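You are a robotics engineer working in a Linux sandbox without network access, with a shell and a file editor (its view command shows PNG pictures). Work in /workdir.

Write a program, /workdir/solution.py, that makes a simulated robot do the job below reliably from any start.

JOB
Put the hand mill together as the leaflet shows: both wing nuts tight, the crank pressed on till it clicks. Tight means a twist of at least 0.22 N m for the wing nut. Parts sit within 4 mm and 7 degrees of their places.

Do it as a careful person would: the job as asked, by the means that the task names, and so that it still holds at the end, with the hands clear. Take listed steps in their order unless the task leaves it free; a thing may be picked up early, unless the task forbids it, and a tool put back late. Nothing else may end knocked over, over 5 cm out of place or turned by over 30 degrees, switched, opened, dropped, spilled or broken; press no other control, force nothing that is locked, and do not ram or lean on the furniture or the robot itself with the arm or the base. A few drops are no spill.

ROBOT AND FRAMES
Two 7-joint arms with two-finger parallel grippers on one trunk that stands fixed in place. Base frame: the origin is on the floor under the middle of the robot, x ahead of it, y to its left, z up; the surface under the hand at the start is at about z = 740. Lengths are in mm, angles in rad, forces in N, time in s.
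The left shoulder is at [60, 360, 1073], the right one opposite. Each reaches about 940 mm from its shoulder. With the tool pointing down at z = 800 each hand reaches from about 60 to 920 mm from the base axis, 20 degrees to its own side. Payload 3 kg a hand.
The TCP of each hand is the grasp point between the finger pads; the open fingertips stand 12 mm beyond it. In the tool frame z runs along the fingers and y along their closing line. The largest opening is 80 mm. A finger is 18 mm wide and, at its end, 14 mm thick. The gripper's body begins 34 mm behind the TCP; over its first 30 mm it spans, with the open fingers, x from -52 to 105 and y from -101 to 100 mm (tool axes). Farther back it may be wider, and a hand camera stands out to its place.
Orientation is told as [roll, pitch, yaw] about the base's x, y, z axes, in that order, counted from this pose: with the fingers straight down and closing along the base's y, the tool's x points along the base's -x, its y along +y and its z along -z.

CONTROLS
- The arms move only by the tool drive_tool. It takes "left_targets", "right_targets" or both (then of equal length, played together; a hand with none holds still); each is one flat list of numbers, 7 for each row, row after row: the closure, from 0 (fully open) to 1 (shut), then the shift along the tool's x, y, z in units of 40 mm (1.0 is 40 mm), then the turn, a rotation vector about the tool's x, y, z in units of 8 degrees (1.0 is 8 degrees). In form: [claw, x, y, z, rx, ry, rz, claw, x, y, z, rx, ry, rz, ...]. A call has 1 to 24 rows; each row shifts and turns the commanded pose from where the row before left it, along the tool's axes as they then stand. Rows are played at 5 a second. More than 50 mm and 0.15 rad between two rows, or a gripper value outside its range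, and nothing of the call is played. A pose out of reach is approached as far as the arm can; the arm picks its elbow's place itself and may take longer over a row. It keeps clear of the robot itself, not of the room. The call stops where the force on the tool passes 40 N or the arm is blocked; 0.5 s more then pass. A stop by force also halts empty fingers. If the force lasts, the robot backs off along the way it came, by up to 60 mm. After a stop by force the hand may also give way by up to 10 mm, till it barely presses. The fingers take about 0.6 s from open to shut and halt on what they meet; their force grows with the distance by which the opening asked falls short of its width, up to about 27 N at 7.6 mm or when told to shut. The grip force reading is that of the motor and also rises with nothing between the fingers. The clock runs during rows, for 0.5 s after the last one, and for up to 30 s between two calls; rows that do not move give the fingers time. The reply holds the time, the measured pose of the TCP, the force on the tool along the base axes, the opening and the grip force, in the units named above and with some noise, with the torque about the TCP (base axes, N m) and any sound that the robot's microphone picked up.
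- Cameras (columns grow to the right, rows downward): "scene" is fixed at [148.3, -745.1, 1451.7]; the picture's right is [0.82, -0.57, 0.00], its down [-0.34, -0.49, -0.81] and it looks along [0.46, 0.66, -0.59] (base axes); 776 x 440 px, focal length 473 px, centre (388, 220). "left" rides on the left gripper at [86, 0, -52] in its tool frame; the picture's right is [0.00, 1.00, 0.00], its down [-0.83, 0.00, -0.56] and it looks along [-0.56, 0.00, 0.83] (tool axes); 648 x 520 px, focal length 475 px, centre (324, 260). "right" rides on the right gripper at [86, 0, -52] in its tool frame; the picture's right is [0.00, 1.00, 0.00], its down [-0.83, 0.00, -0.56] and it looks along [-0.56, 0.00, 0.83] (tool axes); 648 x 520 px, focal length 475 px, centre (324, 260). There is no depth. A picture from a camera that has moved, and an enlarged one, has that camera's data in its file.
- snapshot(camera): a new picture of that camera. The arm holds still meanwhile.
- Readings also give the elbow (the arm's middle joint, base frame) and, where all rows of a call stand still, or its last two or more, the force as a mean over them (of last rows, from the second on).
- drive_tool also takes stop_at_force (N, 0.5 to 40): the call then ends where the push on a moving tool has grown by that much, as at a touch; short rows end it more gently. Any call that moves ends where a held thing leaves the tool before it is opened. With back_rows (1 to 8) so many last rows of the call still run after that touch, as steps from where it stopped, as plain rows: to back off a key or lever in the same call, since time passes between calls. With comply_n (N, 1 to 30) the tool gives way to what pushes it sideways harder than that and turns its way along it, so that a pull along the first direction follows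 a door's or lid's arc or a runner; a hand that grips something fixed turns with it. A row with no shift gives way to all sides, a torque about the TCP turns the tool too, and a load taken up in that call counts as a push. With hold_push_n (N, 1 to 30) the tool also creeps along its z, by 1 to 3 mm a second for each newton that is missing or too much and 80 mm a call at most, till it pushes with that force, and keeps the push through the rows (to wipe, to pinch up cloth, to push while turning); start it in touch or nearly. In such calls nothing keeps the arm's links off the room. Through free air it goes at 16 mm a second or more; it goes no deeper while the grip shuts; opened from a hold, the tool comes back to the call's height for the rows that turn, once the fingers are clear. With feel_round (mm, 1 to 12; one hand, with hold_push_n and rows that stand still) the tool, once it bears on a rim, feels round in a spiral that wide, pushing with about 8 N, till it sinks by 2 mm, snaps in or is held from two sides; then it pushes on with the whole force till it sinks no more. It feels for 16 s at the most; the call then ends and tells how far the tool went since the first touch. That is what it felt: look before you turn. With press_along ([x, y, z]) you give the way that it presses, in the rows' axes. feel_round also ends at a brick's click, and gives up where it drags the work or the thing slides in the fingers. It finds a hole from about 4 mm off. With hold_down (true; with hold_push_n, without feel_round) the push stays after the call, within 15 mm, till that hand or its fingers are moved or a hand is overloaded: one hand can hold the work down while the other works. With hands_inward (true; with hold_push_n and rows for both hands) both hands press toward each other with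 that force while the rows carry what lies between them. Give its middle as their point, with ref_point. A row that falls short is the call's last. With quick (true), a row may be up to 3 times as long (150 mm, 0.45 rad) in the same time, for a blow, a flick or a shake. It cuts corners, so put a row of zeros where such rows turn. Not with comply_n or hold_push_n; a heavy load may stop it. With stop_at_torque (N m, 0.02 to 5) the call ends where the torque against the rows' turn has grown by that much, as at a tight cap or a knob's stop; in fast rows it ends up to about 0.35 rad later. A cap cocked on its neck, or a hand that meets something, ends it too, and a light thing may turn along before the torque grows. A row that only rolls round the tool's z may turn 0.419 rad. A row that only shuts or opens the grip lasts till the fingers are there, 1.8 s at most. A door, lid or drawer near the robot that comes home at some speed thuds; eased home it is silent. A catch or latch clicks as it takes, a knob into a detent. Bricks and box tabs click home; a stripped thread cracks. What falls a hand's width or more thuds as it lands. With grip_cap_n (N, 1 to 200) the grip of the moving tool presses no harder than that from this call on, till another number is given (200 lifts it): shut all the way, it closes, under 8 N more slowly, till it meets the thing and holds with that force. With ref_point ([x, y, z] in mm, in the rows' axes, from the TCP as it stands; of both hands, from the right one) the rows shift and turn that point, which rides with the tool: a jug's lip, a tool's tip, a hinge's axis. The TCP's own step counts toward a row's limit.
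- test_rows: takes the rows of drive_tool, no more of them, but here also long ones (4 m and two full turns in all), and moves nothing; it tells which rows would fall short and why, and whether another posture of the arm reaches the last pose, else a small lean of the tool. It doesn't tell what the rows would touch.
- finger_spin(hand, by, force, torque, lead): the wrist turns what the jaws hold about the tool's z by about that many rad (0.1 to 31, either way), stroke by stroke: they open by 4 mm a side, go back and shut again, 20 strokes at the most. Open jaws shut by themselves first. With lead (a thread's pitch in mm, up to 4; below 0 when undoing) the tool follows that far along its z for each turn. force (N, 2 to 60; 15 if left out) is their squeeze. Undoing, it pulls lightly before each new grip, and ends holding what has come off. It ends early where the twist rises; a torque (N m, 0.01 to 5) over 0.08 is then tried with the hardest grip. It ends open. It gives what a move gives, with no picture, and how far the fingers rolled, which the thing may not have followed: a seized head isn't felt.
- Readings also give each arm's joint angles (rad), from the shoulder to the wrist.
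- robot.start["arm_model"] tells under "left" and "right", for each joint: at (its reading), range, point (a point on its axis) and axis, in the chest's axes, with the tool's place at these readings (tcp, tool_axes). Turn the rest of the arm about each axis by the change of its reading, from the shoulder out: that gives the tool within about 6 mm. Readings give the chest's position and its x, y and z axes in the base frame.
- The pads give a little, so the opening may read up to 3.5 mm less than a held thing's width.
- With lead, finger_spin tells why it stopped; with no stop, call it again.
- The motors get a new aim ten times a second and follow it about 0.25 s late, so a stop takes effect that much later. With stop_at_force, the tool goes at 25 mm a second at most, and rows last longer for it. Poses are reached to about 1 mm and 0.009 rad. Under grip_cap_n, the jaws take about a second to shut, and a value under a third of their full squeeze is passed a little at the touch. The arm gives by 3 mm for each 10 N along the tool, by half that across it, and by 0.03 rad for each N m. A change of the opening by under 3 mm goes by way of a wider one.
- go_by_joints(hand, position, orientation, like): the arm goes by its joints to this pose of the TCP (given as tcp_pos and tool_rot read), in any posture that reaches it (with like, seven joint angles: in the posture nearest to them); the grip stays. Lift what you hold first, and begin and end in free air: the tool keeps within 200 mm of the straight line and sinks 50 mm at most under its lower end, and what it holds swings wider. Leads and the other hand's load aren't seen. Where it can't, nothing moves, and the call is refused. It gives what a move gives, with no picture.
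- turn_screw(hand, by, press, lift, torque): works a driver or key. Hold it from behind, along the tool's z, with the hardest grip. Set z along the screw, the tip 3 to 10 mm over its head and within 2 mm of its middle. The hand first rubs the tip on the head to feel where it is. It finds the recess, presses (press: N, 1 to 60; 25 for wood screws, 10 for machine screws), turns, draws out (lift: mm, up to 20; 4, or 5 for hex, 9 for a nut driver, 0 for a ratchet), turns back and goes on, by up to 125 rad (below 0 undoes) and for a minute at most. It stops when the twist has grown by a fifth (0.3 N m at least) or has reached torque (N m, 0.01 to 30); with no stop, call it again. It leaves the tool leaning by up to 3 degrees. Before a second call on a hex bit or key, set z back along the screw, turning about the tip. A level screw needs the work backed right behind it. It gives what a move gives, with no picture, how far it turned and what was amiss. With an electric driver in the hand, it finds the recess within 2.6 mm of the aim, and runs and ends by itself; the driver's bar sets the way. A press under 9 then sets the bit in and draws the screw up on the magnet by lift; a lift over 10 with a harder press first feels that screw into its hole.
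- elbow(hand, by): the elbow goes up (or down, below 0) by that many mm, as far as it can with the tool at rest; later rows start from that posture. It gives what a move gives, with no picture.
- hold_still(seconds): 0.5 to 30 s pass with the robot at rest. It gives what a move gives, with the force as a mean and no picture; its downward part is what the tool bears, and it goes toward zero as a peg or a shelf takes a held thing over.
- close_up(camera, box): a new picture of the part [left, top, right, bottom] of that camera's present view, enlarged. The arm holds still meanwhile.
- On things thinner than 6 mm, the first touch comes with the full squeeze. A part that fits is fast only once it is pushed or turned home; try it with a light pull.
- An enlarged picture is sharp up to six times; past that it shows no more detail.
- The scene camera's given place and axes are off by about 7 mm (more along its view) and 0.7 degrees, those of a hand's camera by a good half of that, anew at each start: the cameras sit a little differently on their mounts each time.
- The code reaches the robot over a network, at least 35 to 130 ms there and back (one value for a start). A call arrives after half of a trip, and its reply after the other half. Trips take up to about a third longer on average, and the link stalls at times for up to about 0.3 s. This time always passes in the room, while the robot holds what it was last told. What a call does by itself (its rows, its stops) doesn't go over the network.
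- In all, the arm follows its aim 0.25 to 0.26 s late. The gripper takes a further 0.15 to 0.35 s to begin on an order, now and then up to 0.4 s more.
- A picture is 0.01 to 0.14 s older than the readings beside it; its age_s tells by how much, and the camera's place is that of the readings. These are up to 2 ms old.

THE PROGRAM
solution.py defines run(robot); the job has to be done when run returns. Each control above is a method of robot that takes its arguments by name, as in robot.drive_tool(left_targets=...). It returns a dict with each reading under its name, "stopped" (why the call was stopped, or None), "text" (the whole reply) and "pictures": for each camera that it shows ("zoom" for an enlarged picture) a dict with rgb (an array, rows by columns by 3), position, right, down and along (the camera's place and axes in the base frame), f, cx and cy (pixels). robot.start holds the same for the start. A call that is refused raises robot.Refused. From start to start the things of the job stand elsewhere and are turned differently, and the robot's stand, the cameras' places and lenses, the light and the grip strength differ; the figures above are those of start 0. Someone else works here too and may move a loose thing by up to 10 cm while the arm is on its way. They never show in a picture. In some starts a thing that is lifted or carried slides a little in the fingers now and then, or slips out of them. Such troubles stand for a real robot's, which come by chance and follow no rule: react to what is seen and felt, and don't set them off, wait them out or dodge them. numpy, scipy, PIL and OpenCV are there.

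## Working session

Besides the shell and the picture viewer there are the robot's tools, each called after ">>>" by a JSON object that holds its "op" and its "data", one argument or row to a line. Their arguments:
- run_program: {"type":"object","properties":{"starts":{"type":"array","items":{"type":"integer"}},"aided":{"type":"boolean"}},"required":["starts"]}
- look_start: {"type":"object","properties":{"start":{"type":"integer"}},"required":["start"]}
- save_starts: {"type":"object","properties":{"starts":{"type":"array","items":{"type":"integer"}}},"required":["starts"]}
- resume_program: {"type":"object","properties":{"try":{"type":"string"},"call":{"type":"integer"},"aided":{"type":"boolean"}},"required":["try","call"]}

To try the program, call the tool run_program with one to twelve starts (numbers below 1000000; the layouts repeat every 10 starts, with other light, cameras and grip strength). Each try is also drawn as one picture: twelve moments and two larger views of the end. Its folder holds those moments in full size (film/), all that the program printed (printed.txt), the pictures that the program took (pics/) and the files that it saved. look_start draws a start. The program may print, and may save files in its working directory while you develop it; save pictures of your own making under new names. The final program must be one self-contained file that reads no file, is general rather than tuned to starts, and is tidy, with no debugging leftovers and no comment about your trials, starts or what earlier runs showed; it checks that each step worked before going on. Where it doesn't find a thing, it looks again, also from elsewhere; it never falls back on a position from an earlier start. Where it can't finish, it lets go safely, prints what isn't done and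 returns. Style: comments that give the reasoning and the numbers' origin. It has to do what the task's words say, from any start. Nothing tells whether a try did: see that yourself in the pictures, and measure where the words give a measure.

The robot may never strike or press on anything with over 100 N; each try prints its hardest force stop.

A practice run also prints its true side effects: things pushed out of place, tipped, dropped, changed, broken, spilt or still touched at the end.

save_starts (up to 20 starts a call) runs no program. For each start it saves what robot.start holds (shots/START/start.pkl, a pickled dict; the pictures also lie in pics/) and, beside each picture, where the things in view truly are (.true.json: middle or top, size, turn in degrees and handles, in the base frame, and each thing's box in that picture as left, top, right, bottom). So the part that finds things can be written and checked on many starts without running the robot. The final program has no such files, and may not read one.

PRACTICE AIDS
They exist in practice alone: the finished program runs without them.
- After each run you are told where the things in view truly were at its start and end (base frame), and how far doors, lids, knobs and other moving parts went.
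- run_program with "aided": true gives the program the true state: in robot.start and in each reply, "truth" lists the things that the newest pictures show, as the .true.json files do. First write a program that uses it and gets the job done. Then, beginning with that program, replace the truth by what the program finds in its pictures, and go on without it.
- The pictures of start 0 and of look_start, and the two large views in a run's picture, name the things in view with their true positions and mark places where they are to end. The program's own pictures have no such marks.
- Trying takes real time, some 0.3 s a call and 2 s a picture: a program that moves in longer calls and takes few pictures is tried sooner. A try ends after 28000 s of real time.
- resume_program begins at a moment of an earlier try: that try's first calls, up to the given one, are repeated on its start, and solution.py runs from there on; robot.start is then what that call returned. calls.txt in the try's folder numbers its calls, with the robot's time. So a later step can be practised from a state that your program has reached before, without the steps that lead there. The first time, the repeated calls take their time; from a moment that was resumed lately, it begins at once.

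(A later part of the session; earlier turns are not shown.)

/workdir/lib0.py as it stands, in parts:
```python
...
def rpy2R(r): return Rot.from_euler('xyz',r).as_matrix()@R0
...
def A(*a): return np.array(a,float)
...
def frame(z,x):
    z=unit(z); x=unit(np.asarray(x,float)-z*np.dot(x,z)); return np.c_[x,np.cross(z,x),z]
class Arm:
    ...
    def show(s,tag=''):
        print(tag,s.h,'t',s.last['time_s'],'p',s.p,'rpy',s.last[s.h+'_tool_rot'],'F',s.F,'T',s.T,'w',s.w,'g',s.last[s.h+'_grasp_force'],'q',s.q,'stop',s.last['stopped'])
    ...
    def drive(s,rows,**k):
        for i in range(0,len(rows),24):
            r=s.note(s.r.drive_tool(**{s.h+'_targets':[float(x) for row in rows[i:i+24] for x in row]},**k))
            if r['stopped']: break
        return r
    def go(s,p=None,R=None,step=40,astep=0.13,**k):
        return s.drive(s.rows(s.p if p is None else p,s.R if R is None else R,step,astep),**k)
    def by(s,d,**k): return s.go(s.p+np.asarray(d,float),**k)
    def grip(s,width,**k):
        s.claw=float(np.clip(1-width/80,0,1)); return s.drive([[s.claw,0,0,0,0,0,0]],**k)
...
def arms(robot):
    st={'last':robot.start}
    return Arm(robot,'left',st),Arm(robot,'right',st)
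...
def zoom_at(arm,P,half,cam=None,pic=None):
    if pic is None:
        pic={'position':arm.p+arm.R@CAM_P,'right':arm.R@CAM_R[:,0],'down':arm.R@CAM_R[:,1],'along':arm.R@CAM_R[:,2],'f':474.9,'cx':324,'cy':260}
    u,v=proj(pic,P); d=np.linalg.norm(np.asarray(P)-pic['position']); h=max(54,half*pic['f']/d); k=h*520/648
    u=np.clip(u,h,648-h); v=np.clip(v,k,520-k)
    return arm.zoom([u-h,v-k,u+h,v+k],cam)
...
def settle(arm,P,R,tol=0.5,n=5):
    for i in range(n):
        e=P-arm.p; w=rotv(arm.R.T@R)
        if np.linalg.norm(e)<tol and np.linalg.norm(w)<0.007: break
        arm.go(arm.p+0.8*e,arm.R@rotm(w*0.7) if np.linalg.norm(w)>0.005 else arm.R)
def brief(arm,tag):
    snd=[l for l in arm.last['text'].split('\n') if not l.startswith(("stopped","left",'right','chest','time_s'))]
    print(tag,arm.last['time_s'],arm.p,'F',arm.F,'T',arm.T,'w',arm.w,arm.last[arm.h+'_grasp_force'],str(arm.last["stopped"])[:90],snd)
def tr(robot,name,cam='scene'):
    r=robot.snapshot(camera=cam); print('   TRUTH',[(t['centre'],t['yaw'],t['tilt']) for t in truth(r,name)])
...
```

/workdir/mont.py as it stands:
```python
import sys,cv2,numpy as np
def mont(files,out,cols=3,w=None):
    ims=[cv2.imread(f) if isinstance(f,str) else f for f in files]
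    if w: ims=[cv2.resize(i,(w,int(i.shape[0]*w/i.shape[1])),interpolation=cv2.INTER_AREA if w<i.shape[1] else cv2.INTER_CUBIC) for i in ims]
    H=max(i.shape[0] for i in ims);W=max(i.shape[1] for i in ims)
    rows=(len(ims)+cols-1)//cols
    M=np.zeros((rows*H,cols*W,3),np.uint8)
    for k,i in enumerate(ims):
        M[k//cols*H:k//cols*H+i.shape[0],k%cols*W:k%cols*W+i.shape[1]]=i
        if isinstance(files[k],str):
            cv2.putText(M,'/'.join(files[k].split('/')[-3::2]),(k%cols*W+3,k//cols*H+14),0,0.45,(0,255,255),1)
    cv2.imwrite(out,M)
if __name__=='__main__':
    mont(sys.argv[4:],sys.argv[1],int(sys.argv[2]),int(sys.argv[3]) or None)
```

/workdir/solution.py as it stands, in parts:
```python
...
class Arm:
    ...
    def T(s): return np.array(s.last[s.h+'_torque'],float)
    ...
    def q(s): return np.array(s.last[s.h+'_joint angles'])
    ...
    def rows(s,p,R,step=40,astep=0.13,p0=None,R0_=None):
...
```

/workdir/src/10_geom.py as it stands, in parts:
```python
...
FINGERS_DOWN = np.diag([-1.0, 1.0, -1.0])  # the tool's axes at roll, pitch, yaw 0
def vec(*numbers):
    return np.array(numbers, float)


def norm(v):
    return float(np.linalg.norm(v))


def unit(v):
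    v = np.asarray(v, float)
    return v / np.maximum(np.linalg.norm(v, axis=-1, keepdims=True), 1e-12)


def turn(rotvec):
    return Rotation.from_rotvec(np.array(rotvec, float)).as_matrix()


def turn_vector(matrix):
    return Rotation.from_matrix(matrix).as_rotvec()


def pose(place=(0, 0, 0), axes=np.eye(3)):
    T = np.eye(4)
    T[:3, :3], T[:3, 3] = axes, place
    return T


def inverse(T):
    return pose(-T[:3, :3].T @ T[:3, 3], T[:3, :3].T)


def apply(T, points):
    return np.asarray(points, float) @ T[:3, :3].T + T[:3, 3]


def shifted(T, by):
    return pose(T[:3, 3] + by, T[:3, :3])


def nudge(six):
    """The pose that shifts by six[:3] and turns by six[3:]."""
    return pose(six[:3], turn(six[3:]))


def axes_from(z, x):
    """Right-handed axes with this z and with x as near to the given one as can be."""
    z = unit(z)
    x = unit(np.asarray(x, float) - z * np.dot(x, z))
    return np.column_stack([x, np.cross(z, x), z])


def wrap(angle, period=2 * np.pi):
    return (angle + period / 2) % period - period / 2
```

>>> {"op": "resume_program", "data": {
  "try": "009_start0",
  "call": 59,
  "aided": true
}}

```text
start 0: the program ran to its end; ended at 178 s after 93 calls; force stops 0; side effects: none; picture: runs/010_start0/film.png
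truly, at the start (base frame, mm): mill auger middle [566.0, 243.0, 758.0], turned -13.0 degrees; eared grinding plate middle [910.0, 178.0, 787.0], turned 0.0 degrees; hubbed grinding plate middle [910.0, 253.0, 786.0], turned 121.0 degrees; mill bridge middle [684.0, 26.0, 750.0], turned 73.0 degrees; mill hopper middle [820.0, -364.0, 782.0], turned 80.0 degrees; wing nut middle [842.0, 361.0, 751.0], turned -107.0 degrees; wing nut middle [671.0, 304.0, 751.0], turned -131.0 degrees; mill crank middle [660.0, -440.0, 752.0], turned 153.0 degrees
truly, at the end (base frame, mm): mill auger middle [650.0, -179.0, 879.0], turned 173.0 degrees; eared grinding plate middle [650.0, -126.0, 879.0], turned 89.0 degrees; hubbed grinding plate middle [650.0, -109.0, 878.0], turned 1.0 degrees; mill bridge middle [650.0, -102.0, 879.0], turned 90.0 degrees; mill hopper middle [820.0, -364.0, 782.0], turned 80.0 degrees; wing nut middle [842.0, 361.0, 751.0], turned -107.0 degrees; wing nut middle [671.0, 304.0, 751.0], turned -131.0 degrees; mill crank middle [660.0, -440.0, 752.0], turned 153.0 degrees; leaflet middle [1027.0, -74.0, 873.0], turned -95.0 degrees
95.2 242.6 825.8] rpy [0.0, -0.698, 0.004] F [ 0.6 -0.3 -1. ] T [ 0.    0.01 -0.03] w 25.0 g 0.0 q [ 0.42  1.14 -0.34  1.25  0.56  0.12 -0.15] stop None
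grip 96.4 [895.3 242.3 825.9] F [-0.6 -0.9 -0.4] T [-0.07  0.   -0.01] w 6.9 27.3 None []
lift 99.7 [896.  243.1 885.7] F [ 0.8  1.3 -3.9] T [ 0.01  0.03 -0.01] w 6.9 27.2 None []
 left t 107.5 p [635.6 -82.5 919.1] rpy [0.004, -0.702, -0.002] F [ 0.6  0.6 -3.1] T [0.01 0.03 0.  ] w 6.9 g 26.9 q [ 1.59  0.94 -0.97  1.85  0.58  0.25  0.5 ] stop None
   TRUTH [([650.0, -72.0, 880.0], -143.0, 90)]
peck [0. 0.] at [ 0.2  -6.3  -0.35] F [-0.2 -0.2 -3.3] T [0.02 0.04 0.  ] False
in 112.3 [ 636.  -105.3  918.4] F [-0.2  1.3 -2.5] T [-0.03  0.05 -0.02] w 6.9 26.6 stopped in row 7 (left hand): the force on the tool changed by as much as was asked; the c []
   TRUTH [([651.0, -95.0, 879.0], -156.0, 90)]
open 114.3 [ 636.1 -102.5  918.4] F [-0.3  0.5  1. ] T [0.02 0.03 0.01] w 12.0 0.1 None []
out 115.7 [ 617.2 -104.2  941.3] F [-0.7  0.  -0.6] T [ 0.01 -0.02 -0.03] w 12.0 0.0 None []
   TRUTH [([650.0, -92.0, 878.0], 29.0, 90)]
push 129.8 [650.  -81.5 885.5] F [ 0.   2.  -0.1] T [-0.02  0.    0.04] w 0.0 20.9 stopped in row 17 (left hand): the force on the tool changed by as much as was asked; the  []
  rel [ 0.  48.5  5.5]
   TRUTH [([650.0, -109.0, 878.0], 0.0, 90)]
 left t 140.4 p [623.8  34.8 753.8] rpy [0.004, -0.173, -1.792] F [0.7 0.7 1. ] T [ 0.03  0.04 -0.01] w 40.2 g 0.3 q [ 0.23  0.81  0.28  1.81 -0.07  0.51 -1.31] stop None
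grip 141.6 [623.7  34.7 754.6] F [-0.5 -0.6  0.9] T [ 0.01  0.06 -0.02] w 19.1 27.3 None []
lift 144.9 [622.   33.8 814.9] F [-0.9  0.  -2. ] T [ 0.01  0.11 -0.01] w 19.4 27.2 None []
   TRUTH [([682.0, 25.0, 810.0], 9.0, 90)]
 left t 151.7 p [589.3 -42.8 884.8] rpy [0.004, -0.176, -1.574] F [-0.4  0.6 -1.6] T [0.02 0.14 0.  ] w 19.0 g 27.2 q [ 0.38  0.55  0.27  1.85  0.    0.65 -0.97] stop None
   TRUTH [([649.0, -38.0, 880.0], 106.0, 90)]
peck [0. 0.] at [ 0.2 -7.3  0. ] F [-0.4  0.3 -1.6] T [-0.03  0.08 -0.02] False
in 161.8 [ 590.1 -100.4  885.4] F [ 0.1  1.  -1.2] T [-0.01  0.08  0.01] w 19.0 27.0 None []
   TRUTH [([650.0, -96.0, 880.0], 56.0, 90)]
out 164.6 [ 590.1 -101.5  935.4] F [ 0.  -0.2  0.6] T [ 0.03 -0.01  0.01] w 27.2 0.0 None []
push 177.1 [653.2 -66.3 885.1] F [0.  2.1 0.2] T [ 0.01 -0.01 -0.01] w 0.2 19.9 stopped in row 17 (left hand): the force on the tool changed by as much as was asked; the  []
  rel [ 3.2 63.7  5.1]
   TRUTH [([650.0, -102.0, 879.0], 90.0, 90)]
```

```bash
cd /workdir; tail -2 runs/010_start0/calls.txt; cat > e1.py <<'E'
def roll(L,ang,**k):
    n=int(np.ceil(abs(ang)/0.4)); return L.drive([[L.claw,0,0,0,0,0,ang/n/np.radians(8)]]*n,**k)
def run(robot):
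    L,Rr=arms(robot); L.claw=1
    c=A(671,304,754); R=rpy2R([0,0,np.radians(-131+180)-np.pi])
    L.go(A(660,200,950),R); L.grip(30); L.go(c+Z*40,R); L.go(c+Z*3,R,step=10); settle(L,c,R); L.show(); zoom_at(L,c,30)
    L.grip(0); brief(L,'grip'); L.by(Z*60,step=10); zoom_at(L,L.p,30)
    R=frame(-Y,Z); P=M+A(-60,60+14,0)
    L.go(P+Y*100+Z*30,R,step=30); L.go(P+Y*12,R,step=20); settle(L,P+Y*8,R); L.show(); zoom_at(L,L.p-Y*14,25); zoom_at(Rr,P-Y*10,25); tr(robot,'nut','left')
    settle(L,P+Y*2,R,tol=.4)
    L.by(-Y*8,step=1,stop_at_force=4); brief(L,'touch'); print(L.p-P); zoom_at(Rr,P-Y*10,25)
    for i in range(4):
        roll(L,1.0,hold_push_n=4); brief(L,'turn'); print(L.p-P,L.q)
    zoom_at(Rr,P-Y*10,25); tr(robot,'nut','left')
E
cat lib0.py e1.py > solution.py
```

```text
151 178.2 s drive_tool
152 178.3 s snapshot
```

>>> {"op": "resume_program", "data": {
  "try": "010_start0",
  "call": 151,
  "aided": true
}}

```text
start 0: the program ran to its end; ended at 209 s after 34 calls; force stops 0; side effects: mill nut2 is still touched; picture: runs/011_start0/film.png
truly, at the start (base frame, mm): mill auger middle [566.0, 243.0, 758.0], turned -13.0 degrees; eared grinding plate middle [910.0, 178.0, 787.0], turned 0.0 degrees; hubbed grinding plate middle [910.0, 253.0, 786.0], turned 121.0 degrees; mill bridge middle [684.0, 26.0, 750.0], turned 73.0 degrees; mill hopper middle [820.0, -364.0, 782.0], turned 80.0 degrees; wing nut middle [842.0, 361.0, 751.0], turned -107.0 degrees; wing nut middle [671.0, 304.0, 751.0], turned -131.0 degrees; mill crank middle [660.0, -440.0, 752.0], turned 153.0 degrees
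truly, at the end (base frame, mm): mill auger middle [650.0, -179.0, 879.0], turned 173.0 degrees; eared grinding plate middle [650.0, -126.0, 879.0], turned 89.0 degrees; hubbed grinding plate middle [650.0, -109.0, 878.0], turned 1.0 degrees; mill bridge middle [650.0, -102.0, 879.0], turned 90.0 degrees; mill hopper middle [820.0, -364.0, 782.0], turned 80.0 degrees; wing nut middle [842.0, 361.0, 751.0], turned -107.0 degrees; wing nut middle [596.0, -11.0, 900.0], turned 8.0 degrees; mill crank middle [660.0, -440.0, 752.0], turned 153.0 degrees; leaflet middle [1027.0, -74.0, 873.0], turned -95.0 degrees
 left t 186.9 p [671.3 304.2 753.7] rpy [-0.005, 0.0, -2.29] F [ 0.  -0.6 -0.1] T [ 0.    0.   -0.01] w 30.0 g 0.1 q [-0.14  0.73  0.22  1.92 -0.3   0.53 -2.  ] stop None
grip 188.2 [671.2 304.3 753.7] F [ 0.4  0.6 -0.4] T [ 0.01  0.02 -0.01] w 14.2 26.7 None []
 left t 199.5 p [589.6   8.2 894.4] rpy [0.979, 1.464, 2.677] F [ 0.5  0.3 -0.4] T [-0.06 -0.05 -0.03] w 14.2 g 26.7 q [-0.59  1.72  1.24  1.48 -2.81 -0.57 -2.04] stop stopped in row 2 (left hand): the arm was blocked; the commanded pose is now the measured one
   TRUTH [([842.0, 361.0, 751.0], -107.0, 0), ([590.0, 6.0, 894.0], 153.0, 87)]
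touch 205.1 [593.6  -0.3 898. ] F [-0.1  0.  -0.1] T [0.04 0.   0.  ] w 14.2 26.8 stopped in row 3 (left hand): the arm was blocked; the commanded pose is now the measured  ['the left forearm leant on something, up to 15 N', 'hardest press of base, trunk or arm so far: 34 N', 'stops so far: 8']
[ 3.6 55.7 18. ]
turn 206.4 [594.3  -5.8 898.1] F [0.  0.3 0.4] T [ 0.01 -0.01 -0.02] w 14.2 26.7 None ['hardest press of base, trunk or arm so far: 34 N', 'stops so far: 8']
[ 4.3 50.2 18.1] [-0.55  1.74  1.26  1.44 -2.81 -0.56 -3.07]
turn 207.4 [595.6  -8.1 898.7] F [ 0.4 -0.5 -0.5] T [-0.04  0.02  0.  ] w 14.2 26.7 None ['hardest press of base, trunk or arm so far: 34 N', 'stops so far: 8']
[ 5.6 47.9 18.7] [-0.55  1.74  1.27  1.44 -2.83 -0.56 -3.6 ]
turn 208.2 [595.5  -8.3 899.6] F [0.6 0.4 0. ] T [ 0.01 -0.03  0.03] w 14.2 27.3 None ['hardest press of base, trunk or arm so far: 34 N', 'stops so far: 8']
[ 5.5 47.7 19.6] [-0.55  1.74  1.27  1.44 -2.84 -0.56 -3.61]
turn 209.1 [595.5  -8.3 899.6] F [-0.6 -0.5  0.1] T [ 0.   -0.01  0.01] w 14.2 27.0 None ['hardest press of base, trunk or arm so far: 34 N', 'stops so far: 8']
[ 5.5 47.7 19.6] [-0.55  1.74  1.27  1.44 -2.84 -0.56 -3.61]
   TRUTH [([842.0, 361.0, 751.0], -107.0, 0), ([596.0, -11.0, 900.0], 8.0, 86)]
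```

```bash
cd /workdir; python3 mont.py v/a.png 3 0 $(ls runs/011_start0/pics/*zoom.png | tail -6); tail -1 runs/011_start0/calls.txt
```

```text
185 209.2 s snapshot
```

View /workdir/v/a.png

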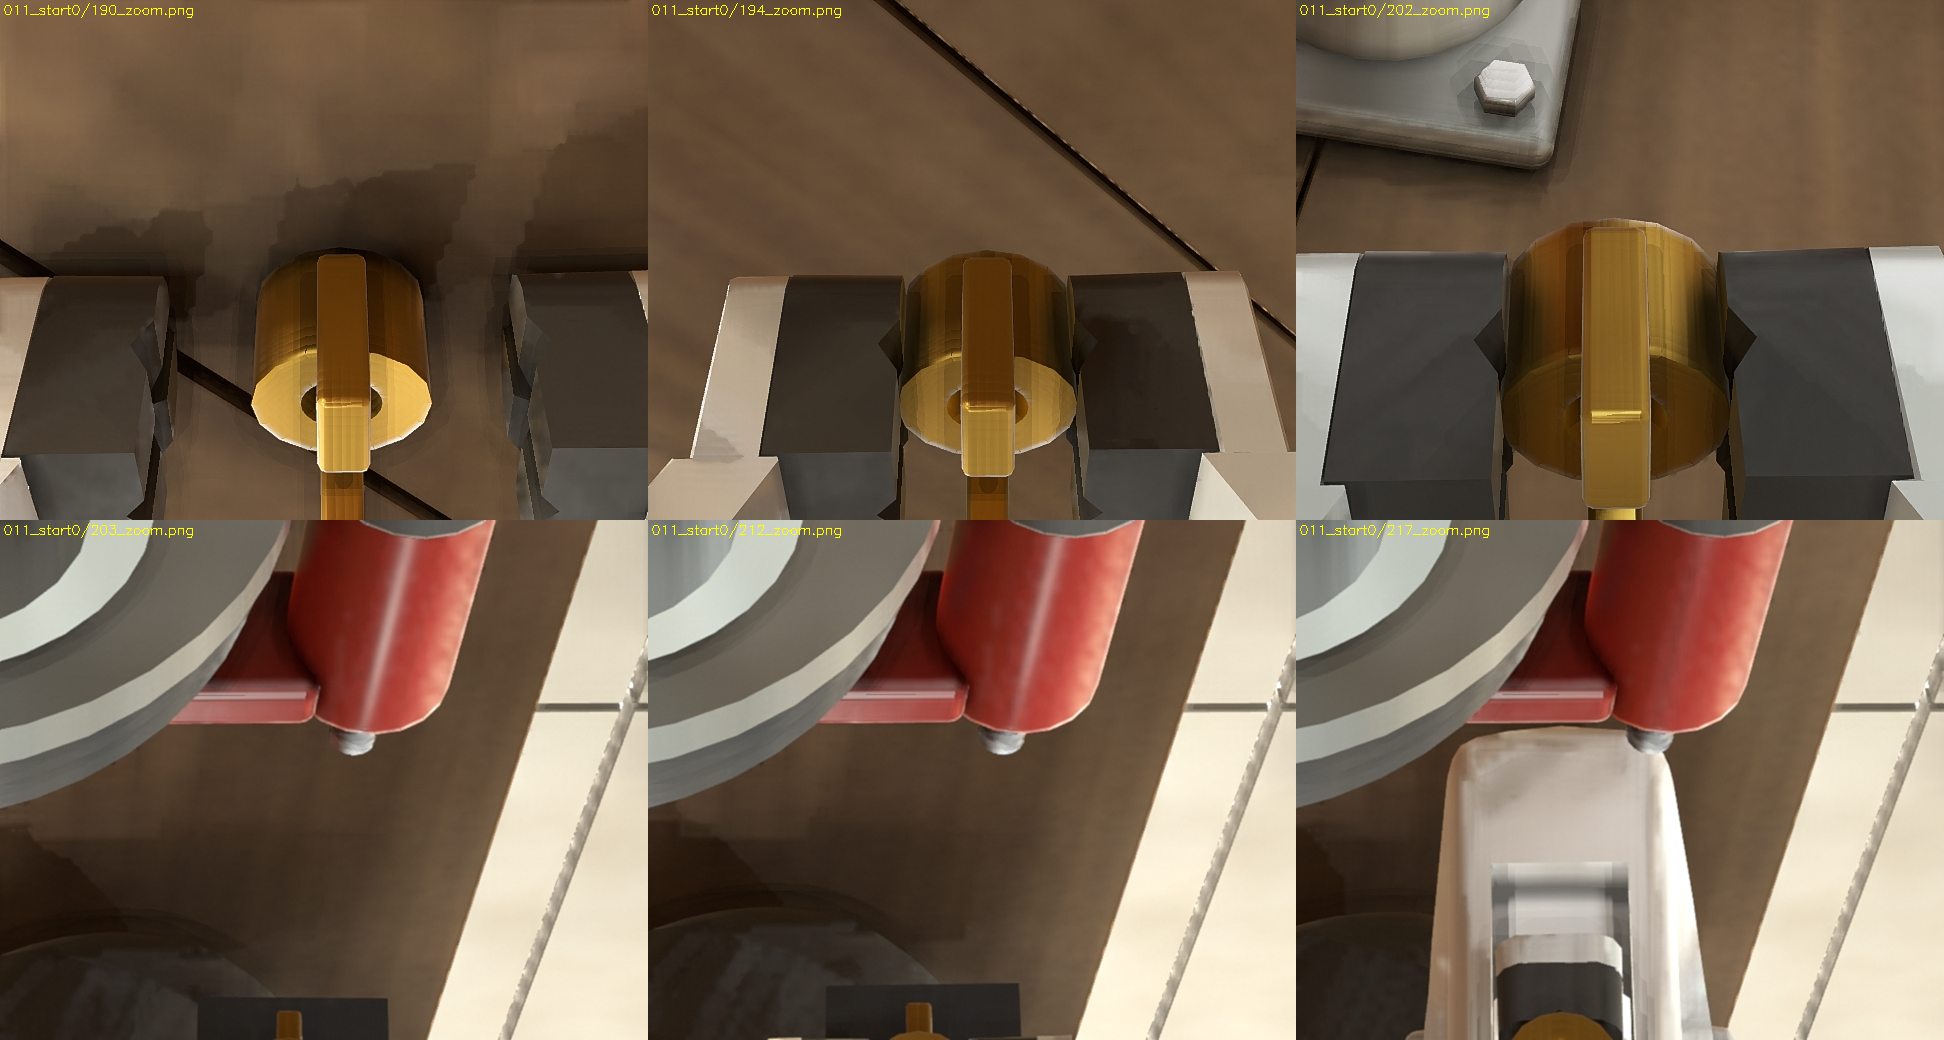

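```bash
cd /workdir; cat > src/30_arm.py <<'E'

# ----------------------------------------------------------------------------
# The arms.
# ----------------------------------------------------------------------------
class Setback(Exception):
    """A step did not work out; it may be tried again."""


def swing_and_twist(axes, middle):
    """Splits tool axes into a lean away from straight down and a yaw within pi of middle."""
    lean = np.cross(-Z, axes[:, 2])
    lean = unit(lean) * np.arctan2(norm(lean), -axes[2, 2])
    flat = turn(-lean) @ axes @ FINGERS_DOWN
    return lean, middle + wrap(np.arctan2(flat[1, 0], flat[0, 0]) - middle)


def hand_axes(lean, yaw):
    return turn(lean) @ turn(Z * yaw) @ FINGERS_DOWN


class Arm:
    def __init__(self, robot, side, readings):
        self.robot, self.side, self.readings = robot, side, readings
        self.sign = 1 if side == "left" else -1
        self.closure = 1 - min(self.opening, 80) / 80
        self.stopped = None

    def reading(self, name):
        return np.array(self.readings[f"{self.side}_{name}"], float)

    @property
    def tool(self):
        axes = Rotation.from_euler("xyz", self.reading("tool_rot")).as_matrix() @ FINGERS_DOWN
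        return pose(self.reading("tcp_pos"), axes)

    @property
    def place(self):
        return self.reading("tcp_pos")

    @property
    def opening(self):
        return float(self.reading("opening"))

    def note(self, reply):
        self.readings.update(reply)
        self.stopped = reply["stopped"]
        return not self.stopped

    def play(self, rows, **options):
        """Plays rows of (shift in mm, turn in rad), both in tool axes; False if it was stopped."""
        for first in range(0, len(rows), 24):
            numbers = [float(n) for row in rows[first:first + 24]
                       for n in (self.closure, *row[:3] / 40, *row[3:] / np.radians(8))]
            if not self.note(self.robot.drive_tool(**{f"{self.side}_targets": numbers}, **options)):
                return False
        return True

    def path(self, start, goal, step):
        """Poses along a straight line.  Lean and yaw are blended each by itself: the shortest
        turn between two poses can lead through the wrist's stretched position and flip it."""
        middle = -1.0 * self.sign  # about the middle of the last joint's range
        (lean0, yaw0), (lean1, yaw1) = (swing_and_twist(T[:3, :3], middle) for T in (start, goal))
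        if abs(wrap(yaw1 - yaw0)) < 0.6:
            yaw1 = yaw0 + wrap(yaw1 - yaw0)
        way = goal[:3, 3] - start[:3, 3]
        count = int(np.ceil(max(norm(way) / step, np.hypot(norm(lean1 - lean0), yaw1 - yaw0) / 0.11, 1e-6)))
        return [pose(start[:3, 3] + s * way, hand_axes(lean0 + s * (lean1 - lean0), yaw0 + s * (yaw1 - yaw0)))
                for s in np.arange(1, count + 1) / count]

    def move(self, *goals, step=35, **options):
        poses = [self.tool]
        for goal in goals:
            poses += self.path(poses[-1], goal, step)
        changes = [inverse(a) @ b for a, b in zip(poses, poses[1:])]
        return self.play([np.r_[c[:3, 3], turn_vector(c[:3, :3])] for c in changes], **options)

    def shift(self, by, **options):
        return self.move(shifted(self.tool, by), **options)

    def settle(self, goal, near=0.5, tries=5):
        """The arm lands about 1 mm and 0.005 rad off its aim, so the rest is made up by the reading."""
        for _ in range(tries):
            error = inverse(self.tool) @ goal
            shift, twist = error[:3, 3], turn_vector(error[:3, :3])
            if norm(shift) < near and norm(twist) < 0.007:
                break
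            self.play([np.r_[0.8 * shift, 0.7 * twist * (norm(twist) > 0.005)]])

    def roll(self, angle, step=0.4, **options):
        count = int(np.ceil(abs(angle) / step))
        return self.play([vec(0, 0, 0, 0, 0, angle / count)] * count, **options)

    def jaws(self, opening, **options):
        self.closure = 1 - opening / 80
        return self.play([np.zeros(6)], **options)

E
cat > xlib.py <<'E'
np.set_printoptions(precision=2,suppress=True,linewidth=170)
CAM_P=vec(86,0,-52); CAM_R=np.c_[vec(0,1,0),unit([-0.8276,0,-0.5614]),unit([-0.5614,0,0.8276])]
M=vec(650,-130,880)
def arms(robot):
    rd=dict(robot.start); return Arm(robot,'left',rd),Arm(robot,'right',rd)
def brief(a,tag,ref=0):
    snd=[l for l in a.readings['text'].split('\n') if not l.startswith(('stopped','left','right','chest','time_s','hardest','stops so'))]
    print(tag,a.readings['time_s'],a.place-ref,'F',a.reading('force'),'T',a.reading('torque'),'w',a.opening,'q',a.reading('joint angles'),str(a.stopped)[:80],snd)
def tr(robot,name,cam='scene'):
    r=robot.snapshot(camera=cam); print('   TRUTH',[(t['centre'],t['yaw'],t['tilt']) for t in r['truth'] if name in t['name']])
def zoom_at(arm,P,half):
    C=arm.tool@pose(CAM_P,CAM_R); q=apply(inverse(C),P); u,v=q[:2]/q[2]*474.9+vec(324,260); h=max(54,half*474.9/q[2]); k=h*520/648
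    u=np.clip(u,h,648-h); v=np.clip(v,k,520-k)
    return arm.robot.close_up(camera=arm.side,box=[int(u-h),int(v-k),int(u+h),int(v+k)])['pictures']['zoom']
def view_pose(P,R,d): return pose(np.asarray(P,float)-R@CAM_R[:,2]*d-R@CAM_P,R)
def cam_frame(along,down):
    z=unit(along); y=unit(np.asarray(down,float)-z*np.dot(down,z)); return np.c_[np.cross(y,z),y,z]@CAM_R.T
E
cat > mk.sh <<'E'
cat src/10_geom.py src/20_shape.py src/30_arm.py xlib.py e1.py > solution.py
E
cat > e1.py <<'E'
def run(robot):
    L,Rr=arms(robot)
    c=vec(671,304,754); R=hand_axes(0*X,np.radians(-131+180))
    L.move(pose((660,200,950),R)); L.jaws(30); L.move(pose(c+Z*40,R)); L.move(pose(c+Z*3,R),step=10); L.settle(pose(c,R))
    L.jaws(0); brief(L,'grip'); L.shift(Z*60,step=10)
    R=axes_from(-Y,Z); P=M+vec(-60,60+14,0)
    L.move(pose(P+Y*100+Z*30,R),pose(P+Y*12,R),step=25); L.settle(pose(P+Y*8,R)); brief(L,'pre',P); zoom_at(L,L.place-Y*14,25); zoom_at(Rr,P-Y*10,25); tr(robot,'nut','left')
    L.settle(pose(P+Y*2,R),near=.4)
    L.shift(-Y*8,step=1,stop_at_force=4); brief(L,'touch',P); zoom_at(Rr,P-Y*10,25)
    for i in range(4):
        L.roll(1.0,hold_push_n=4); brief(L,'turn',P)
    zoom_at(Rr,P-Y*10,25); tr(robot,'nut','left')
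E
sh mk.sh
```

```text
(no output)
```

>>> {"op": "resume_program", "data": {
  "try": "010_start0",
  "call": 151,
  "aided": true
}}

```text
start 0: the program ran to its end; ended at 215 s after 33 calls; force stops 0; side effects: mill nut2 is still touched; picture: runs/012_start0/film.png
truly, at the start (base frame, mm): mill auger middle [566.0, 243.0, 758.0], turned -13.0 degrees; eared grinding plate middle [910.0, 178.0, 787.0], turned 0.0 degrees; hubbed grinding plate middle [910.0, 253.0, 786.0], turned 121.0 degrees; mill bridge middle [684.0, 26.0, 750.0], turned 73.0 degrees; mill hopper middle [820.0, -364.0, 782.0], turned 80.0 degrees; wing nut middle [842.0, 361.0, 751.0], turned -107.0 degrees; wing nut middle [671.0, 304.0, 751.0], turned -131.0 degrees; mill crank middle [660.0, -440.0, 752.0], turned 153.0 degrees
truly, at the end (base frame, mm): mill auger middle [650.0, -179.0, 879.0], turned 173.0 degrees; eared grinding plate middle [650.0, -126.0, 879.0], turned 89.0 degrees; hubbed grinding plate middle [650.0, -109.0, 878.0], turned 1.0 degrees; mill bridge middle [650.0, -102.0, 879.0], turned 90.0 degrees; mill hopper middle [820.0, -364.0, 782.0], turned 80.0 degrees; wing nut middle [842.0, 361.0, 751.0], turned -107.0 degrees; wing nut middle [590.0, -69.0, 880.0], turned 0.0 degrees; mill crank middle [660.0, -440.0, 752.0], turned 153.0 degrees; leaflet middle [1027.0, -74.0, 873.0], turned -95.0 degrees
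grip 192.9 [671.6 304.2 753.2] F [-0.5 -0.6 -0.1] T [0.02 0.   0.01] w 14.3 q [ 0.26  0.72 -0.16  1.93  0.22  0.51  0.8 ] None []
pre 203.1 [ 0.3  7.4 -0.1] F [ 0.1  0.  -0.3] T [ 0.02  0.   -0.02] w 14.3 q [-0.06  0.82  0.51  1.89  1.68  1.12  0.42] None []
   TRUTH [([590.0, -51.0, 880.0], 106.0, 90)]
touch 209.3 [ 0.  -5.2 -0.6] F [-0.2 -0.5  0.8] T [ 0.02 -0.02  0.  ] w 14.3 q [-0.04  0.83  0.52  1.87  1.7   1.09  0.42] None []
turn 210.6 [ 0.  -9.7  0.1] F [-2.4  3.9  0.7] T [-0.02  0.03 -0.03] w 14.3 q [-0.01  0.82  0.5   1.87  1.72  1.1  -0.59] None []
turn 211.9 [ 0.1 -9.9  0.1] F [-0.4  4.3  0.4] T [-0.08  0.03 -0.02] w 14.3 q [ 0.01  0.81  0.47  1.87  1.73  1.12 -1.59] None []
turn 213.1 [  0.  -10.1   0.2] F [-0.5  4.5 -0.3] T [-0.05  0.04 -0.06] w 14.3 q [ 0.04  0.8   0.44  1.87  1.75  1.14 -2.58] None []
turn 214.4 [  0.  -10.2   0.2] F [-2.   4.7  2.6] T [ 0.04  0.04 -0.04] w 14.3 q [ 0.07  0.79  0.4   1.87  1.76  1.16 -3.58] None []
   TRUTH [([590.0, -69.0, 880.0], 0.0, 90)]
```

```bash
cd /workdir; python3 mont.py v/a.png 4 450 $(ls runs/012_start0/pics/*zoom.png | tail -4); tail -1 runs/012_start0/calls.txt
```

```text
184 214.5 s snapshot
```

View /workdir/v/a.png

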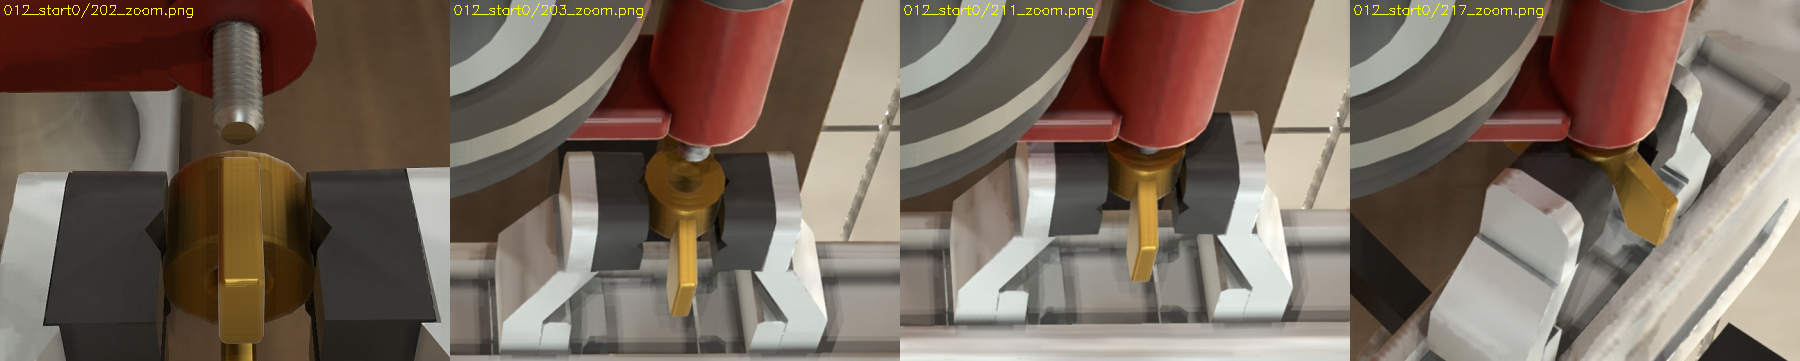

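```bash
cd /workdir; cat > e1.py <<'E'
def run(robot):
    L,Rr=arms(robot); L.closure=1; P=M+vec(-60,60+14,0)
    L.shift(Y*2,step=1,stop_at_force=4); brief(L,'pull',P)
    for i in range(16):
        L.jaws(48); L.roll(-np.pi); 
        T=L.tool; T[0,3],T[2,3]=P[0],P[2]; L.settle(T,near=0.7)
        L.jaws(0); brief(L,'grip',P); T0=L.tool
        ok=L.play([vec(0,0,0.5/16,0,0,np.pi/16)]*16,stop_at_torque=0.12); brief(L,'turn',P)
        if not ok: break
    print('turned',turn_vector((inverse(T0)@L.tool)[:3,:3]))
    for i in range(14):
        L.roll(0.04); L.note(robot.hold_still(seconds=0.6)); print(turn_vector((inverse(T0)@L.tool)[:3,:3]),end=' '); brief(L,'tight',P)
        if L.reading('torque')[1]>0.4: break
    zoom_at(Rr,P-Y*10,25);zoom_at(L,L.place-Y*14,25); tr(robot,'nut','left')
E
sh mk.sh
```

```text
(no output)
```

>>> {"op": "resume_program", "data": {
  "try": "012_start0",
  "call": 182,
  "aided": true
}}

```text
start 0: the program ran to its end; ended at 364 s after 98 calls; force stops 0; side effects: mill nut2 is still touched; picture: runs/013_start0/film.png
truly, at the start (base frame, mm): mill auger middle [566.0, 243.0, 758.0], turned -13.0 degrees; eared grinding plate middle [910.0, 178.0, 787.0], turned 0.0 degrees; hubbed grinding plate middle [910.0, 253.0, 786.0], turned 121.0 degrees; mill bridge middle [684.0, 26.0, 750.0], turned 73.0 degrees; mill hopper middle [820.0, -364.0, 782.0], turned 80.0 degrees; wing nut middle [842.0, 361.0, 751.0], turned -107.0 degrees; wing nut middle [671.0, 304.0, 751.0], turned -131.0 degrees; mill crank middle [660.0, -440.0, 752.0], turned 153.0 degrees
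truly, at the end (base frame, mm): mill auger middle [650.0, -179.0, 879.0], turned 174.0 degrees; eared grinding plate middle [650.0, -126.0, 879.0], turned 73.0 degrees; hubbed grinding plate middle [650.0, -109.0, 878.0], turned 15.0 degrees; mill bridge middle [650.0, -101.0, 879.0], turned -9.0 degrees; mill hopper middle [820.0, -364.0, 782.0], turned 80.0 degrees; wing nut middle [842.0, 361.0, 751.0], turned -107.0 degrees; wing nut middle [590.0, -74.0, 880.0], turned -180.0 degrees; mill crank middle [660.0, -440.0, 752.0], turned 153.0 degrees; leaflet middle [1027.0, -74.0, 873.0], turned -95.0 degrees
   0.02] w 12.9 q [-0.06  0.84  0.55  1.87  1.69  1.07 -0.41] None []
turn 336.0 [ -0.2 -10.6   0. ] F [ 0.8 -1.3 -0.3] T [-0.08 -0.04 -0.03] w 12.9 q [-0.03  0.83  0.52  1.87  1.71  1.08 -1.53] stopped in row 7 (left hand): the torque grew by the amount asked; the commanded []
turned [-0.   -0.    1.12]
[ 0.   -0.01  1.15] tight 337.9 [ -0.3 -10.5  -0.1] F [ 3.1 -1.4  0.8] T [-0.02  0.09  0.04] w 12.9 q [-0.03  0.83  0.52  1.87  1.71  1.08 -1.57] None []
[ 0.   -0.01  1.19] tight 339.8 [ -0.4 -10.5  -0.1] F [ 2.5 -3.1 -0.5] T [-0.02  0.09  0.  ] w 13.0 q [-0.03  0.83  0.52  1.87  1.71  1.08 -1.61] None []
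[ 0.   -0.01  1.24] tight 342.5 [ -0.4 -10.5  -0.1] F [ 0.1 -1.2 -0.2] T [ 0.    0.1  -0.08] w 13.0 q [-0.03  0.83  0.52  1.87  1.71  1.08 -1.66] None []
[ 0.   -0.01  1.28] tight 344.4 [ -0.3 -10.5  -0.1] F [-0.1 -0.3  0.5] T [ 0.11  0.1  -0.03] w 13.0 q [-0.03  0.83  0.52  1.87  1.71  1.08 -1.69] None []
[-0.   -0.01  1.32] tight 346.4 [ -0.3 -10.5   0. ] F [-0.1 -0.2  0.2] T [-0.03  0.12 -0.02] w 13.2 q [-0.03  0.83  0.52  1.87  1.71  1.08 -1.73] None []
[ 0.   -0.01  1.36] tight 348.3 [ -0.2 -10.5   0. ] F [ 0.2 -0.3  0.1] T [ 0.07  0.14 -0.01] w 13.2 q [-0.03  0.83  0.52  1.87  1.71  1.09 -1.77] None []
[-0.  -0.   1.4] tight 350.2 [ -0.2 -10.5   0. ] F [ 0.2 -0.6  0. ] T [ 0.11  0.16 -0.05] w 13.2 q [-0.03  0.82  0.52  1.87  1.71  1.08 -1.81] None []
[-0.   -0.01  1.43] tight 352.1 [ -0.2 -10.5   0. ] F [ 0.3 -0.8  0.2] T [ 0.    0.2  -0.06] w 13.2 q [-0.02  0.82  0.51  1.87  1.71  1.08 -1.85] None []
[-0.   -0.01  1.47] tight 354.1 [ -0.2 -10.5   0. ] F [-0.6  0.2 -0.7] T [0.05 0.17 0.04] w 13.2 q [-0.02  0.82  0.51  1.87  1.71  1.09 -1.89] None []
[-0.   -0.01  1.52] tight 356.0 [ -0.1 -10.5   0. ] F [ 0.3 -0.8 -0.5] T [ 0.1   0.18 -0.06] w 13.2 q [-0.02  0.82  0.51  1.87  1.71  1.09 -1.93] None []
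[-0.   -0.01  1.55] tight 358.0 [ -0.1 -10.4   0. ] F [ 3.1 -2.6  0.6] T [ 0.06  0.2  -0.06] w 13.2 q [-0.02  0.82  0.51  1.87  1.72  1.08 -1.97] None []
[-0.   -0.    1.59] tight 359.9 [ -0.1 -10.4   0. ] F [ 2.9 -1.9  0. ] T [ 0.16  0.17 -0.01] w 13.2 q [-0.02  0.82  0.51  1.87  1.71  1.09 -2.  ] None []
[-0.01 -0.01  1.63] tight 361.8 [ -0.1 -10.4   0.1] F [ 3.6 -2.  -0.5] T [ 0.09  0.17 -0.07] w 13.2 q [-0.02  0.82  0.51  1.87  1.71  1.09 -2.05] None []
[-0.   -0.01  1.67] tight 363.7 [  0.  -10.4   0.1] F [ 0.2 -0.6 -0.2] T [0.08 0.25 0.17] w 13.7 q [-0.02  0.82  0.51  1.87  1.71  1.09 -2.08] None []
   TRUTH [([590.0, -74.0, 880.0], -180.0, 90)]
```

```bash
cd /workdir; cut -c1-110 runs/013_start0/printed.txt | head -24; python3 mont.py v/a.png 4 450 $(ls runs/013_start0/pics/*zoom.png | tail -2); tail -1 runs/013_start0/calls.txt
```

```text
pull 215.7 [  0.1 -10.1   0. ] F [ 0.9  0.7 -1.7] T [ 0.   -0.07  0.02] w 14.2 q [ 0.07  0.79  0.4   1.87  1.7
grip 220.7 [ 0.  -9.8  0. ] F [-0.5 -0.2  0.1] T [-0.04  0.02 -0.01] w 14.1 q [-0.04  0.83  0.53  1.87  1.7   
turn 224.5 [  0.2 -10.3  -0.1] F [ 0.5 -0.6  0.8] T [-0.06 -0.02  0.03] w 14.1 q [ 0.06  0.79  0.41  1.87  1.7
grip 229.7 [  0.1 -11.3  -0.1] F [ 0.   0.6 -0.4] T [-0.02  0.02 -0.04] w 14.1 q [-0.04  0.84  0.53  1.86  1.7
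turn 233.4 [ -0.3 -11.8   0.3] F [-2.2 -1.8  0.2] T [-0.05  0.02  0.03] w 14.0 q [ 0.06  0.8   0.41  1.87  1.7
grip 238.4 [  0.  -10.7  -0.3] F [ 0.1  0.7 -0.6] T [ 0.07  0.01 -0.01] w 14.4 q [-0.04  0.83  0.53  1.87  1.7
turn 242.2 [  0.  -11.2   0.1] F [-1.8 -1.4  0.5] T [-0.03  0.04  0.04] w 14.3 q [ 0.06  0.8   0.41  1.87  1.7
grip 247.2 [  0.3 -10.4  -0.2] F [ 1.2 -0.8  0.6] T [0. 0. 0.] w 14.0 q [-0.04  0.84  0.54  1.87  1.7   1.08 -
turn 250.9 [ -0.1 -10.8   0.2] F [-2.3 -2.8 -0.4] T [-0.02 -0.05  0.02] w 14.0 q [ 0.05  0.8   0.42  1.87  1.7
grip 260.2 [  0.2 -10.7  -0.3] F [1.9 0.3 0.8] T [ 0.02 -0.02  0.02] w 14.3 q [-0.05  0.84  0.54  1.87  1.7   
turn 264.0 [ -0.2 -11.3   0.2] F [ 3.2 -2.   3.2] T [ 0.08  0.03 -0.01] w 14.2 q [ 0.06  0.8   0.41  1.87  1.7
grip 270.8 [  0.3 -11.5  -0.3] F [-0.2 -0.4  0.3] T [-0.01  0.02  0.  ] w 14.0 q [-0.04  0.84  0.54  1.87  1.7
turn 274.7 [ -0.1 -11.9   0.1] F [ 0.7 -3.9  0.4] T [-0.07 -0.04 -0.01] w 14.0 q [ 0.06  0.8   0.42  1.87  1.7
grip 281.5 [ -0.1 -10.7  -0.1] F [-0.1  0.  -1.5] T [ 0.02  0.   -0.03] w 14.0 q [-0.05  0.84  0.54  1.87  1.7
turn 285.2 [ -0.3 -11.    0. ] F [1.6 1.9 0.6] T [ 0.03 -0.05  0.07] w 13.9 q [ 0.05  0.8   0.42  1.87  1.76  
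grip 290.4 [  0.  -10.4   0.1] F [-0.2  0.   0.1] T [ 0.04  0.   -0.01] w 13.4 q [-0.05  0.84  0.54  1.87  1.7
turn 294.2 [ -1.  -11.    0.7] F [-2.7  2.9  2.3] T [ 0.05  0.01 -0.03] w 13.4 q [ 0.05  0.8   0.43  1.87  1.7
grip 299.6 [  0.  -10.7  -0.2] F [-1.1  1.   0.6] T [-0.03  0.04  0.03] w 13.1 q [-0.05  0.84  0.54  1.87  1.7
turn 303.5 [ -0.1 -11.2  -0.1] F [ 0.2 -0.4 -0.4] T [0.03 0.01 0.  ] w 13.1 q [ 0.05  0.8   0.43  1.87  1.76  
grip 312.9 [ 0.4 -9.6 -0.6] F [ 1.9 -0.3  2.7] T [-0.02  0.03  0.06] w 13.1 q [-0.05  0.84  0.54  1.87  1.7   
turn 316.6 [ -0.4 -10.4   0.3] F [ 3.  -1.7  1.1] T [ 0.06 -0.05 -0.02] w 13.1 q [ 0.04  0.8   0.44  1.87  1.7
grip 324.8 [ -0.2 -10.2   0.3] F [ 0.2 -0.5  0.9] T [ 0.04 -0.01  0.01] w 13.1 q [-0.05  0.84  0.55  1.87  1.6
turn 328.6 [  0.1 -10.6   0.1] F [ 3.6 -2.9 -0.7] T [-0.02  0.04  0.  ] w 13.1 q [ 0.04  0.8   0.44  1.87  1.7
grip 334.0 [ -0.5 -10.4   0.5] F [0.4 0.1 0.6] T [0.03 0.   0.02] w 12.9 q [-0.06  0.84  0.55  1.87  1.69  1.0
280 363.9 s snapshot
```

```bash
cd /workdir; cat > e1.py <<'E'
def run(robot):
    L,Rr=arms(robot); L.closure=1; P=M+vec(-60,45,0)
    L.jaws(50); T=L.tool; zoom_at(L,P+Y*10,30)
    T=T@nudge(vec(0,0,0,0,0,-np.pi/2)); L.roll(-np.pi/2); T[:3,3]=P+Y*21; L.settle(T); zoom_at(L,P+Y*10,30)
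    L.jaws(0); brief(L,'grip',P); T0=L.tool; zoom_at(L,P+Y*10,30)
    for i in range(36):
        L.play([vec(0,0,0,0,0,0.05)]+[np.zeros(6)]*2); t=[L.reading('torque')[1]]
        L.play([np.zeros(6)]); t.append(L.reading('torque')[1])
        print('%.2f'%turn_vector((inverse(T0)@L.tool)[:3,:3])[2],t,L.opening,[l for l in L.readings['text'].split('\n') if not l.startswith(('left','right','chest','time_s','hardest','stops so'))])
        if i%6==5: zoom_at(L,P+Y*10,30)
        if t[0]>1.2: break
E
sh mk.sh
```

```text
(no output)
```

>>> {"op": "resume_program", "data": {
  "try": "013_start0",
  "call": 277,
  "aided": true
}}

```text
start 0: the program ran to its end; ended at 442 s after 89 calls; force stops 0; side effects: mill nut2 is still touched; picture: runs/014_start0/film.png
truly, at the start (base frame, mm): mill auger middle [566.0, 243.0, 758.0], turned -13.0 degrees; eared grinding plate middle [910.0, 178.0, 787.0], turned 0.0 degrees; hubbed grinding plate middle [910.0, 253.0, 786.0], turned 121.0 degrees; mill bridge middle [684.0, 26.0, 750.0], turned 73.0 degrees; mill hopper middle [820.0, -364.0, 782.0], turned 80.0 degrees; wing nut middle [842.0, 361.0, 751.0], turned -107.0 degrees; wing nut middle [671.0, 304.0, 751.0], turned -131.0 degrees; mill crank middle [660.0, -440.0, 752.0], turned 153.0 degrees
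truly, at the end (base frame, mm): mill auger middle [650.0, -179.0, 879.0], turned 174.0 degrees; eared grinding plate middle [650.0, -126.0, 879.0], turned 75.0 degrees; hubbed grinding plate middle [650.0, -109.0, 878.0], turned 17.0 degrees; mill bridge middle [650.0, -101.0, 879.0], turned 69.0 degrees; mill hopper middle [820.0, -364.0, 782.0], turned 80.0 degrees; wing nut middle [842.0, 361.0, 751.0], turned -107.0 degrees; wing nut middle [590.0, -74.0, 880.0], turned -180.0 degrees; mill crank middle [660.0, -440.0, 752.0], turned 153.0 degrees; leaflet middle [1027.0, -74.0, 873.0], turned -95.0 degrees
grip 372.3 [ 0.2 20.4 -0.2] F [ 0.2 -0.7  1. ] T [ 0.02 -0.07 -0.01] w 31.9 q [-0.07  0.84  0.56  1.87  1.69  1.06 -0.53] None []
0.04 [np.float64(0.02), np.float64(-0.03)] 13.2 []
0.09 [np.float64(0.08), np.float64(0.07)] 13.3 []
0.14 [np.float64(0.11), np.float64(0.04)] 13.3 []
0.19 [np.float64(0.11), np.float64(0.11)] 13.3 []
0.24 [np.float64(0.09), np.float64(0.12)] 13.3 []
0.29 [np.float64(0.09), np.float64(0.07)] 13.4 []
0.34 [np.float64(0.06), np.float64(0.07)] 12.9 []
0.39 [np.float64(0.08), np.float64(0.09)] 13.0 []
0.44 [np.float64(0.04), np.float64(0.1)] 13.7 []
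0.49 [np.float64(0.03), np.float64(0.04)] 13.8 []
0.54 [np.float64(0.02), np.float64(0.04)] 14.0 []
0.59 [np.float64(-0.01), np.float64(-0.01)] 14.0 []
0.64 [np.float64(0.01), np.float64(0.0)] 13.5 []
0.69 [np.float64(-0.03), np.float64(-0.05)] 13.4 []
0.74 [np.float64(-0.08), np.float64(-0.05)] 13.4 []
0.79 [np.float64(-0.09), np.float64(-0.06)] 13.4 []
0.84 [np.float64(-0.13), np.float64(-0.11)] 13.1 []
0.89 [np.float64(0.02), np.float64(-0.07)] 13.0 []
0.94 [np.float64(-0.02), np.float64(0.02)] 13.0 []
0.99 [np.float64(0.09), np.float64(0.08)] 13.1 []
1.04 [np.float64(0.14), np.float64(0.11)] 13.1 []
1.08 [np.float64(0.16), np.float64(0.1)] 13.1 []
1.14 [np.float64(0.15), np.float64(0.16)] 13.2 []
1.18 [np.float64(0.18), np.float64(0.13)] 13.2 []
1.23 [np.float64(0.19), np.float64(0.12)] 13.2 []
1.29 [np.float64(0.18), np.float64(0.16)] 13.2 []
1.34 [np.float64(0.23), np.float64(0.16)] 13.3 []
1.39 [np.float64(0.23), np.float64(0.17)] 12.9 []
1.43 [np.float64(0.19), np.float64(0.2)] 12.9 []
1.49 [np.float64(0.31), np.float64(0.18)] 13.2 []
1.53 [np.float64(0.3), np.float64(0.28)] 13.1 []
1.58 [np.float64(0.41), np.float64(0.25)] 13.2 []
1.63 [np.float64(0.33), np.float64(0.3)] 13.2 []
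1.68 [np.float64(0.34), np.float64(0.27)] 13.2 []
1.73 [np.float64(0.35), np.float64(0.33)] 13.5 []
1.78 [np.float64(0.43), np.float64(0.31)] 13.5 []
```

```bash
cd /workdir; python3 mont.py v/a.png 4 450 $(ls runs/013_start0/pics/*zoom.png | tail -1) $(ls runs/014_start0/pics/*zoom.png | tail -9 | head -7)
```

```text
(no output)
```

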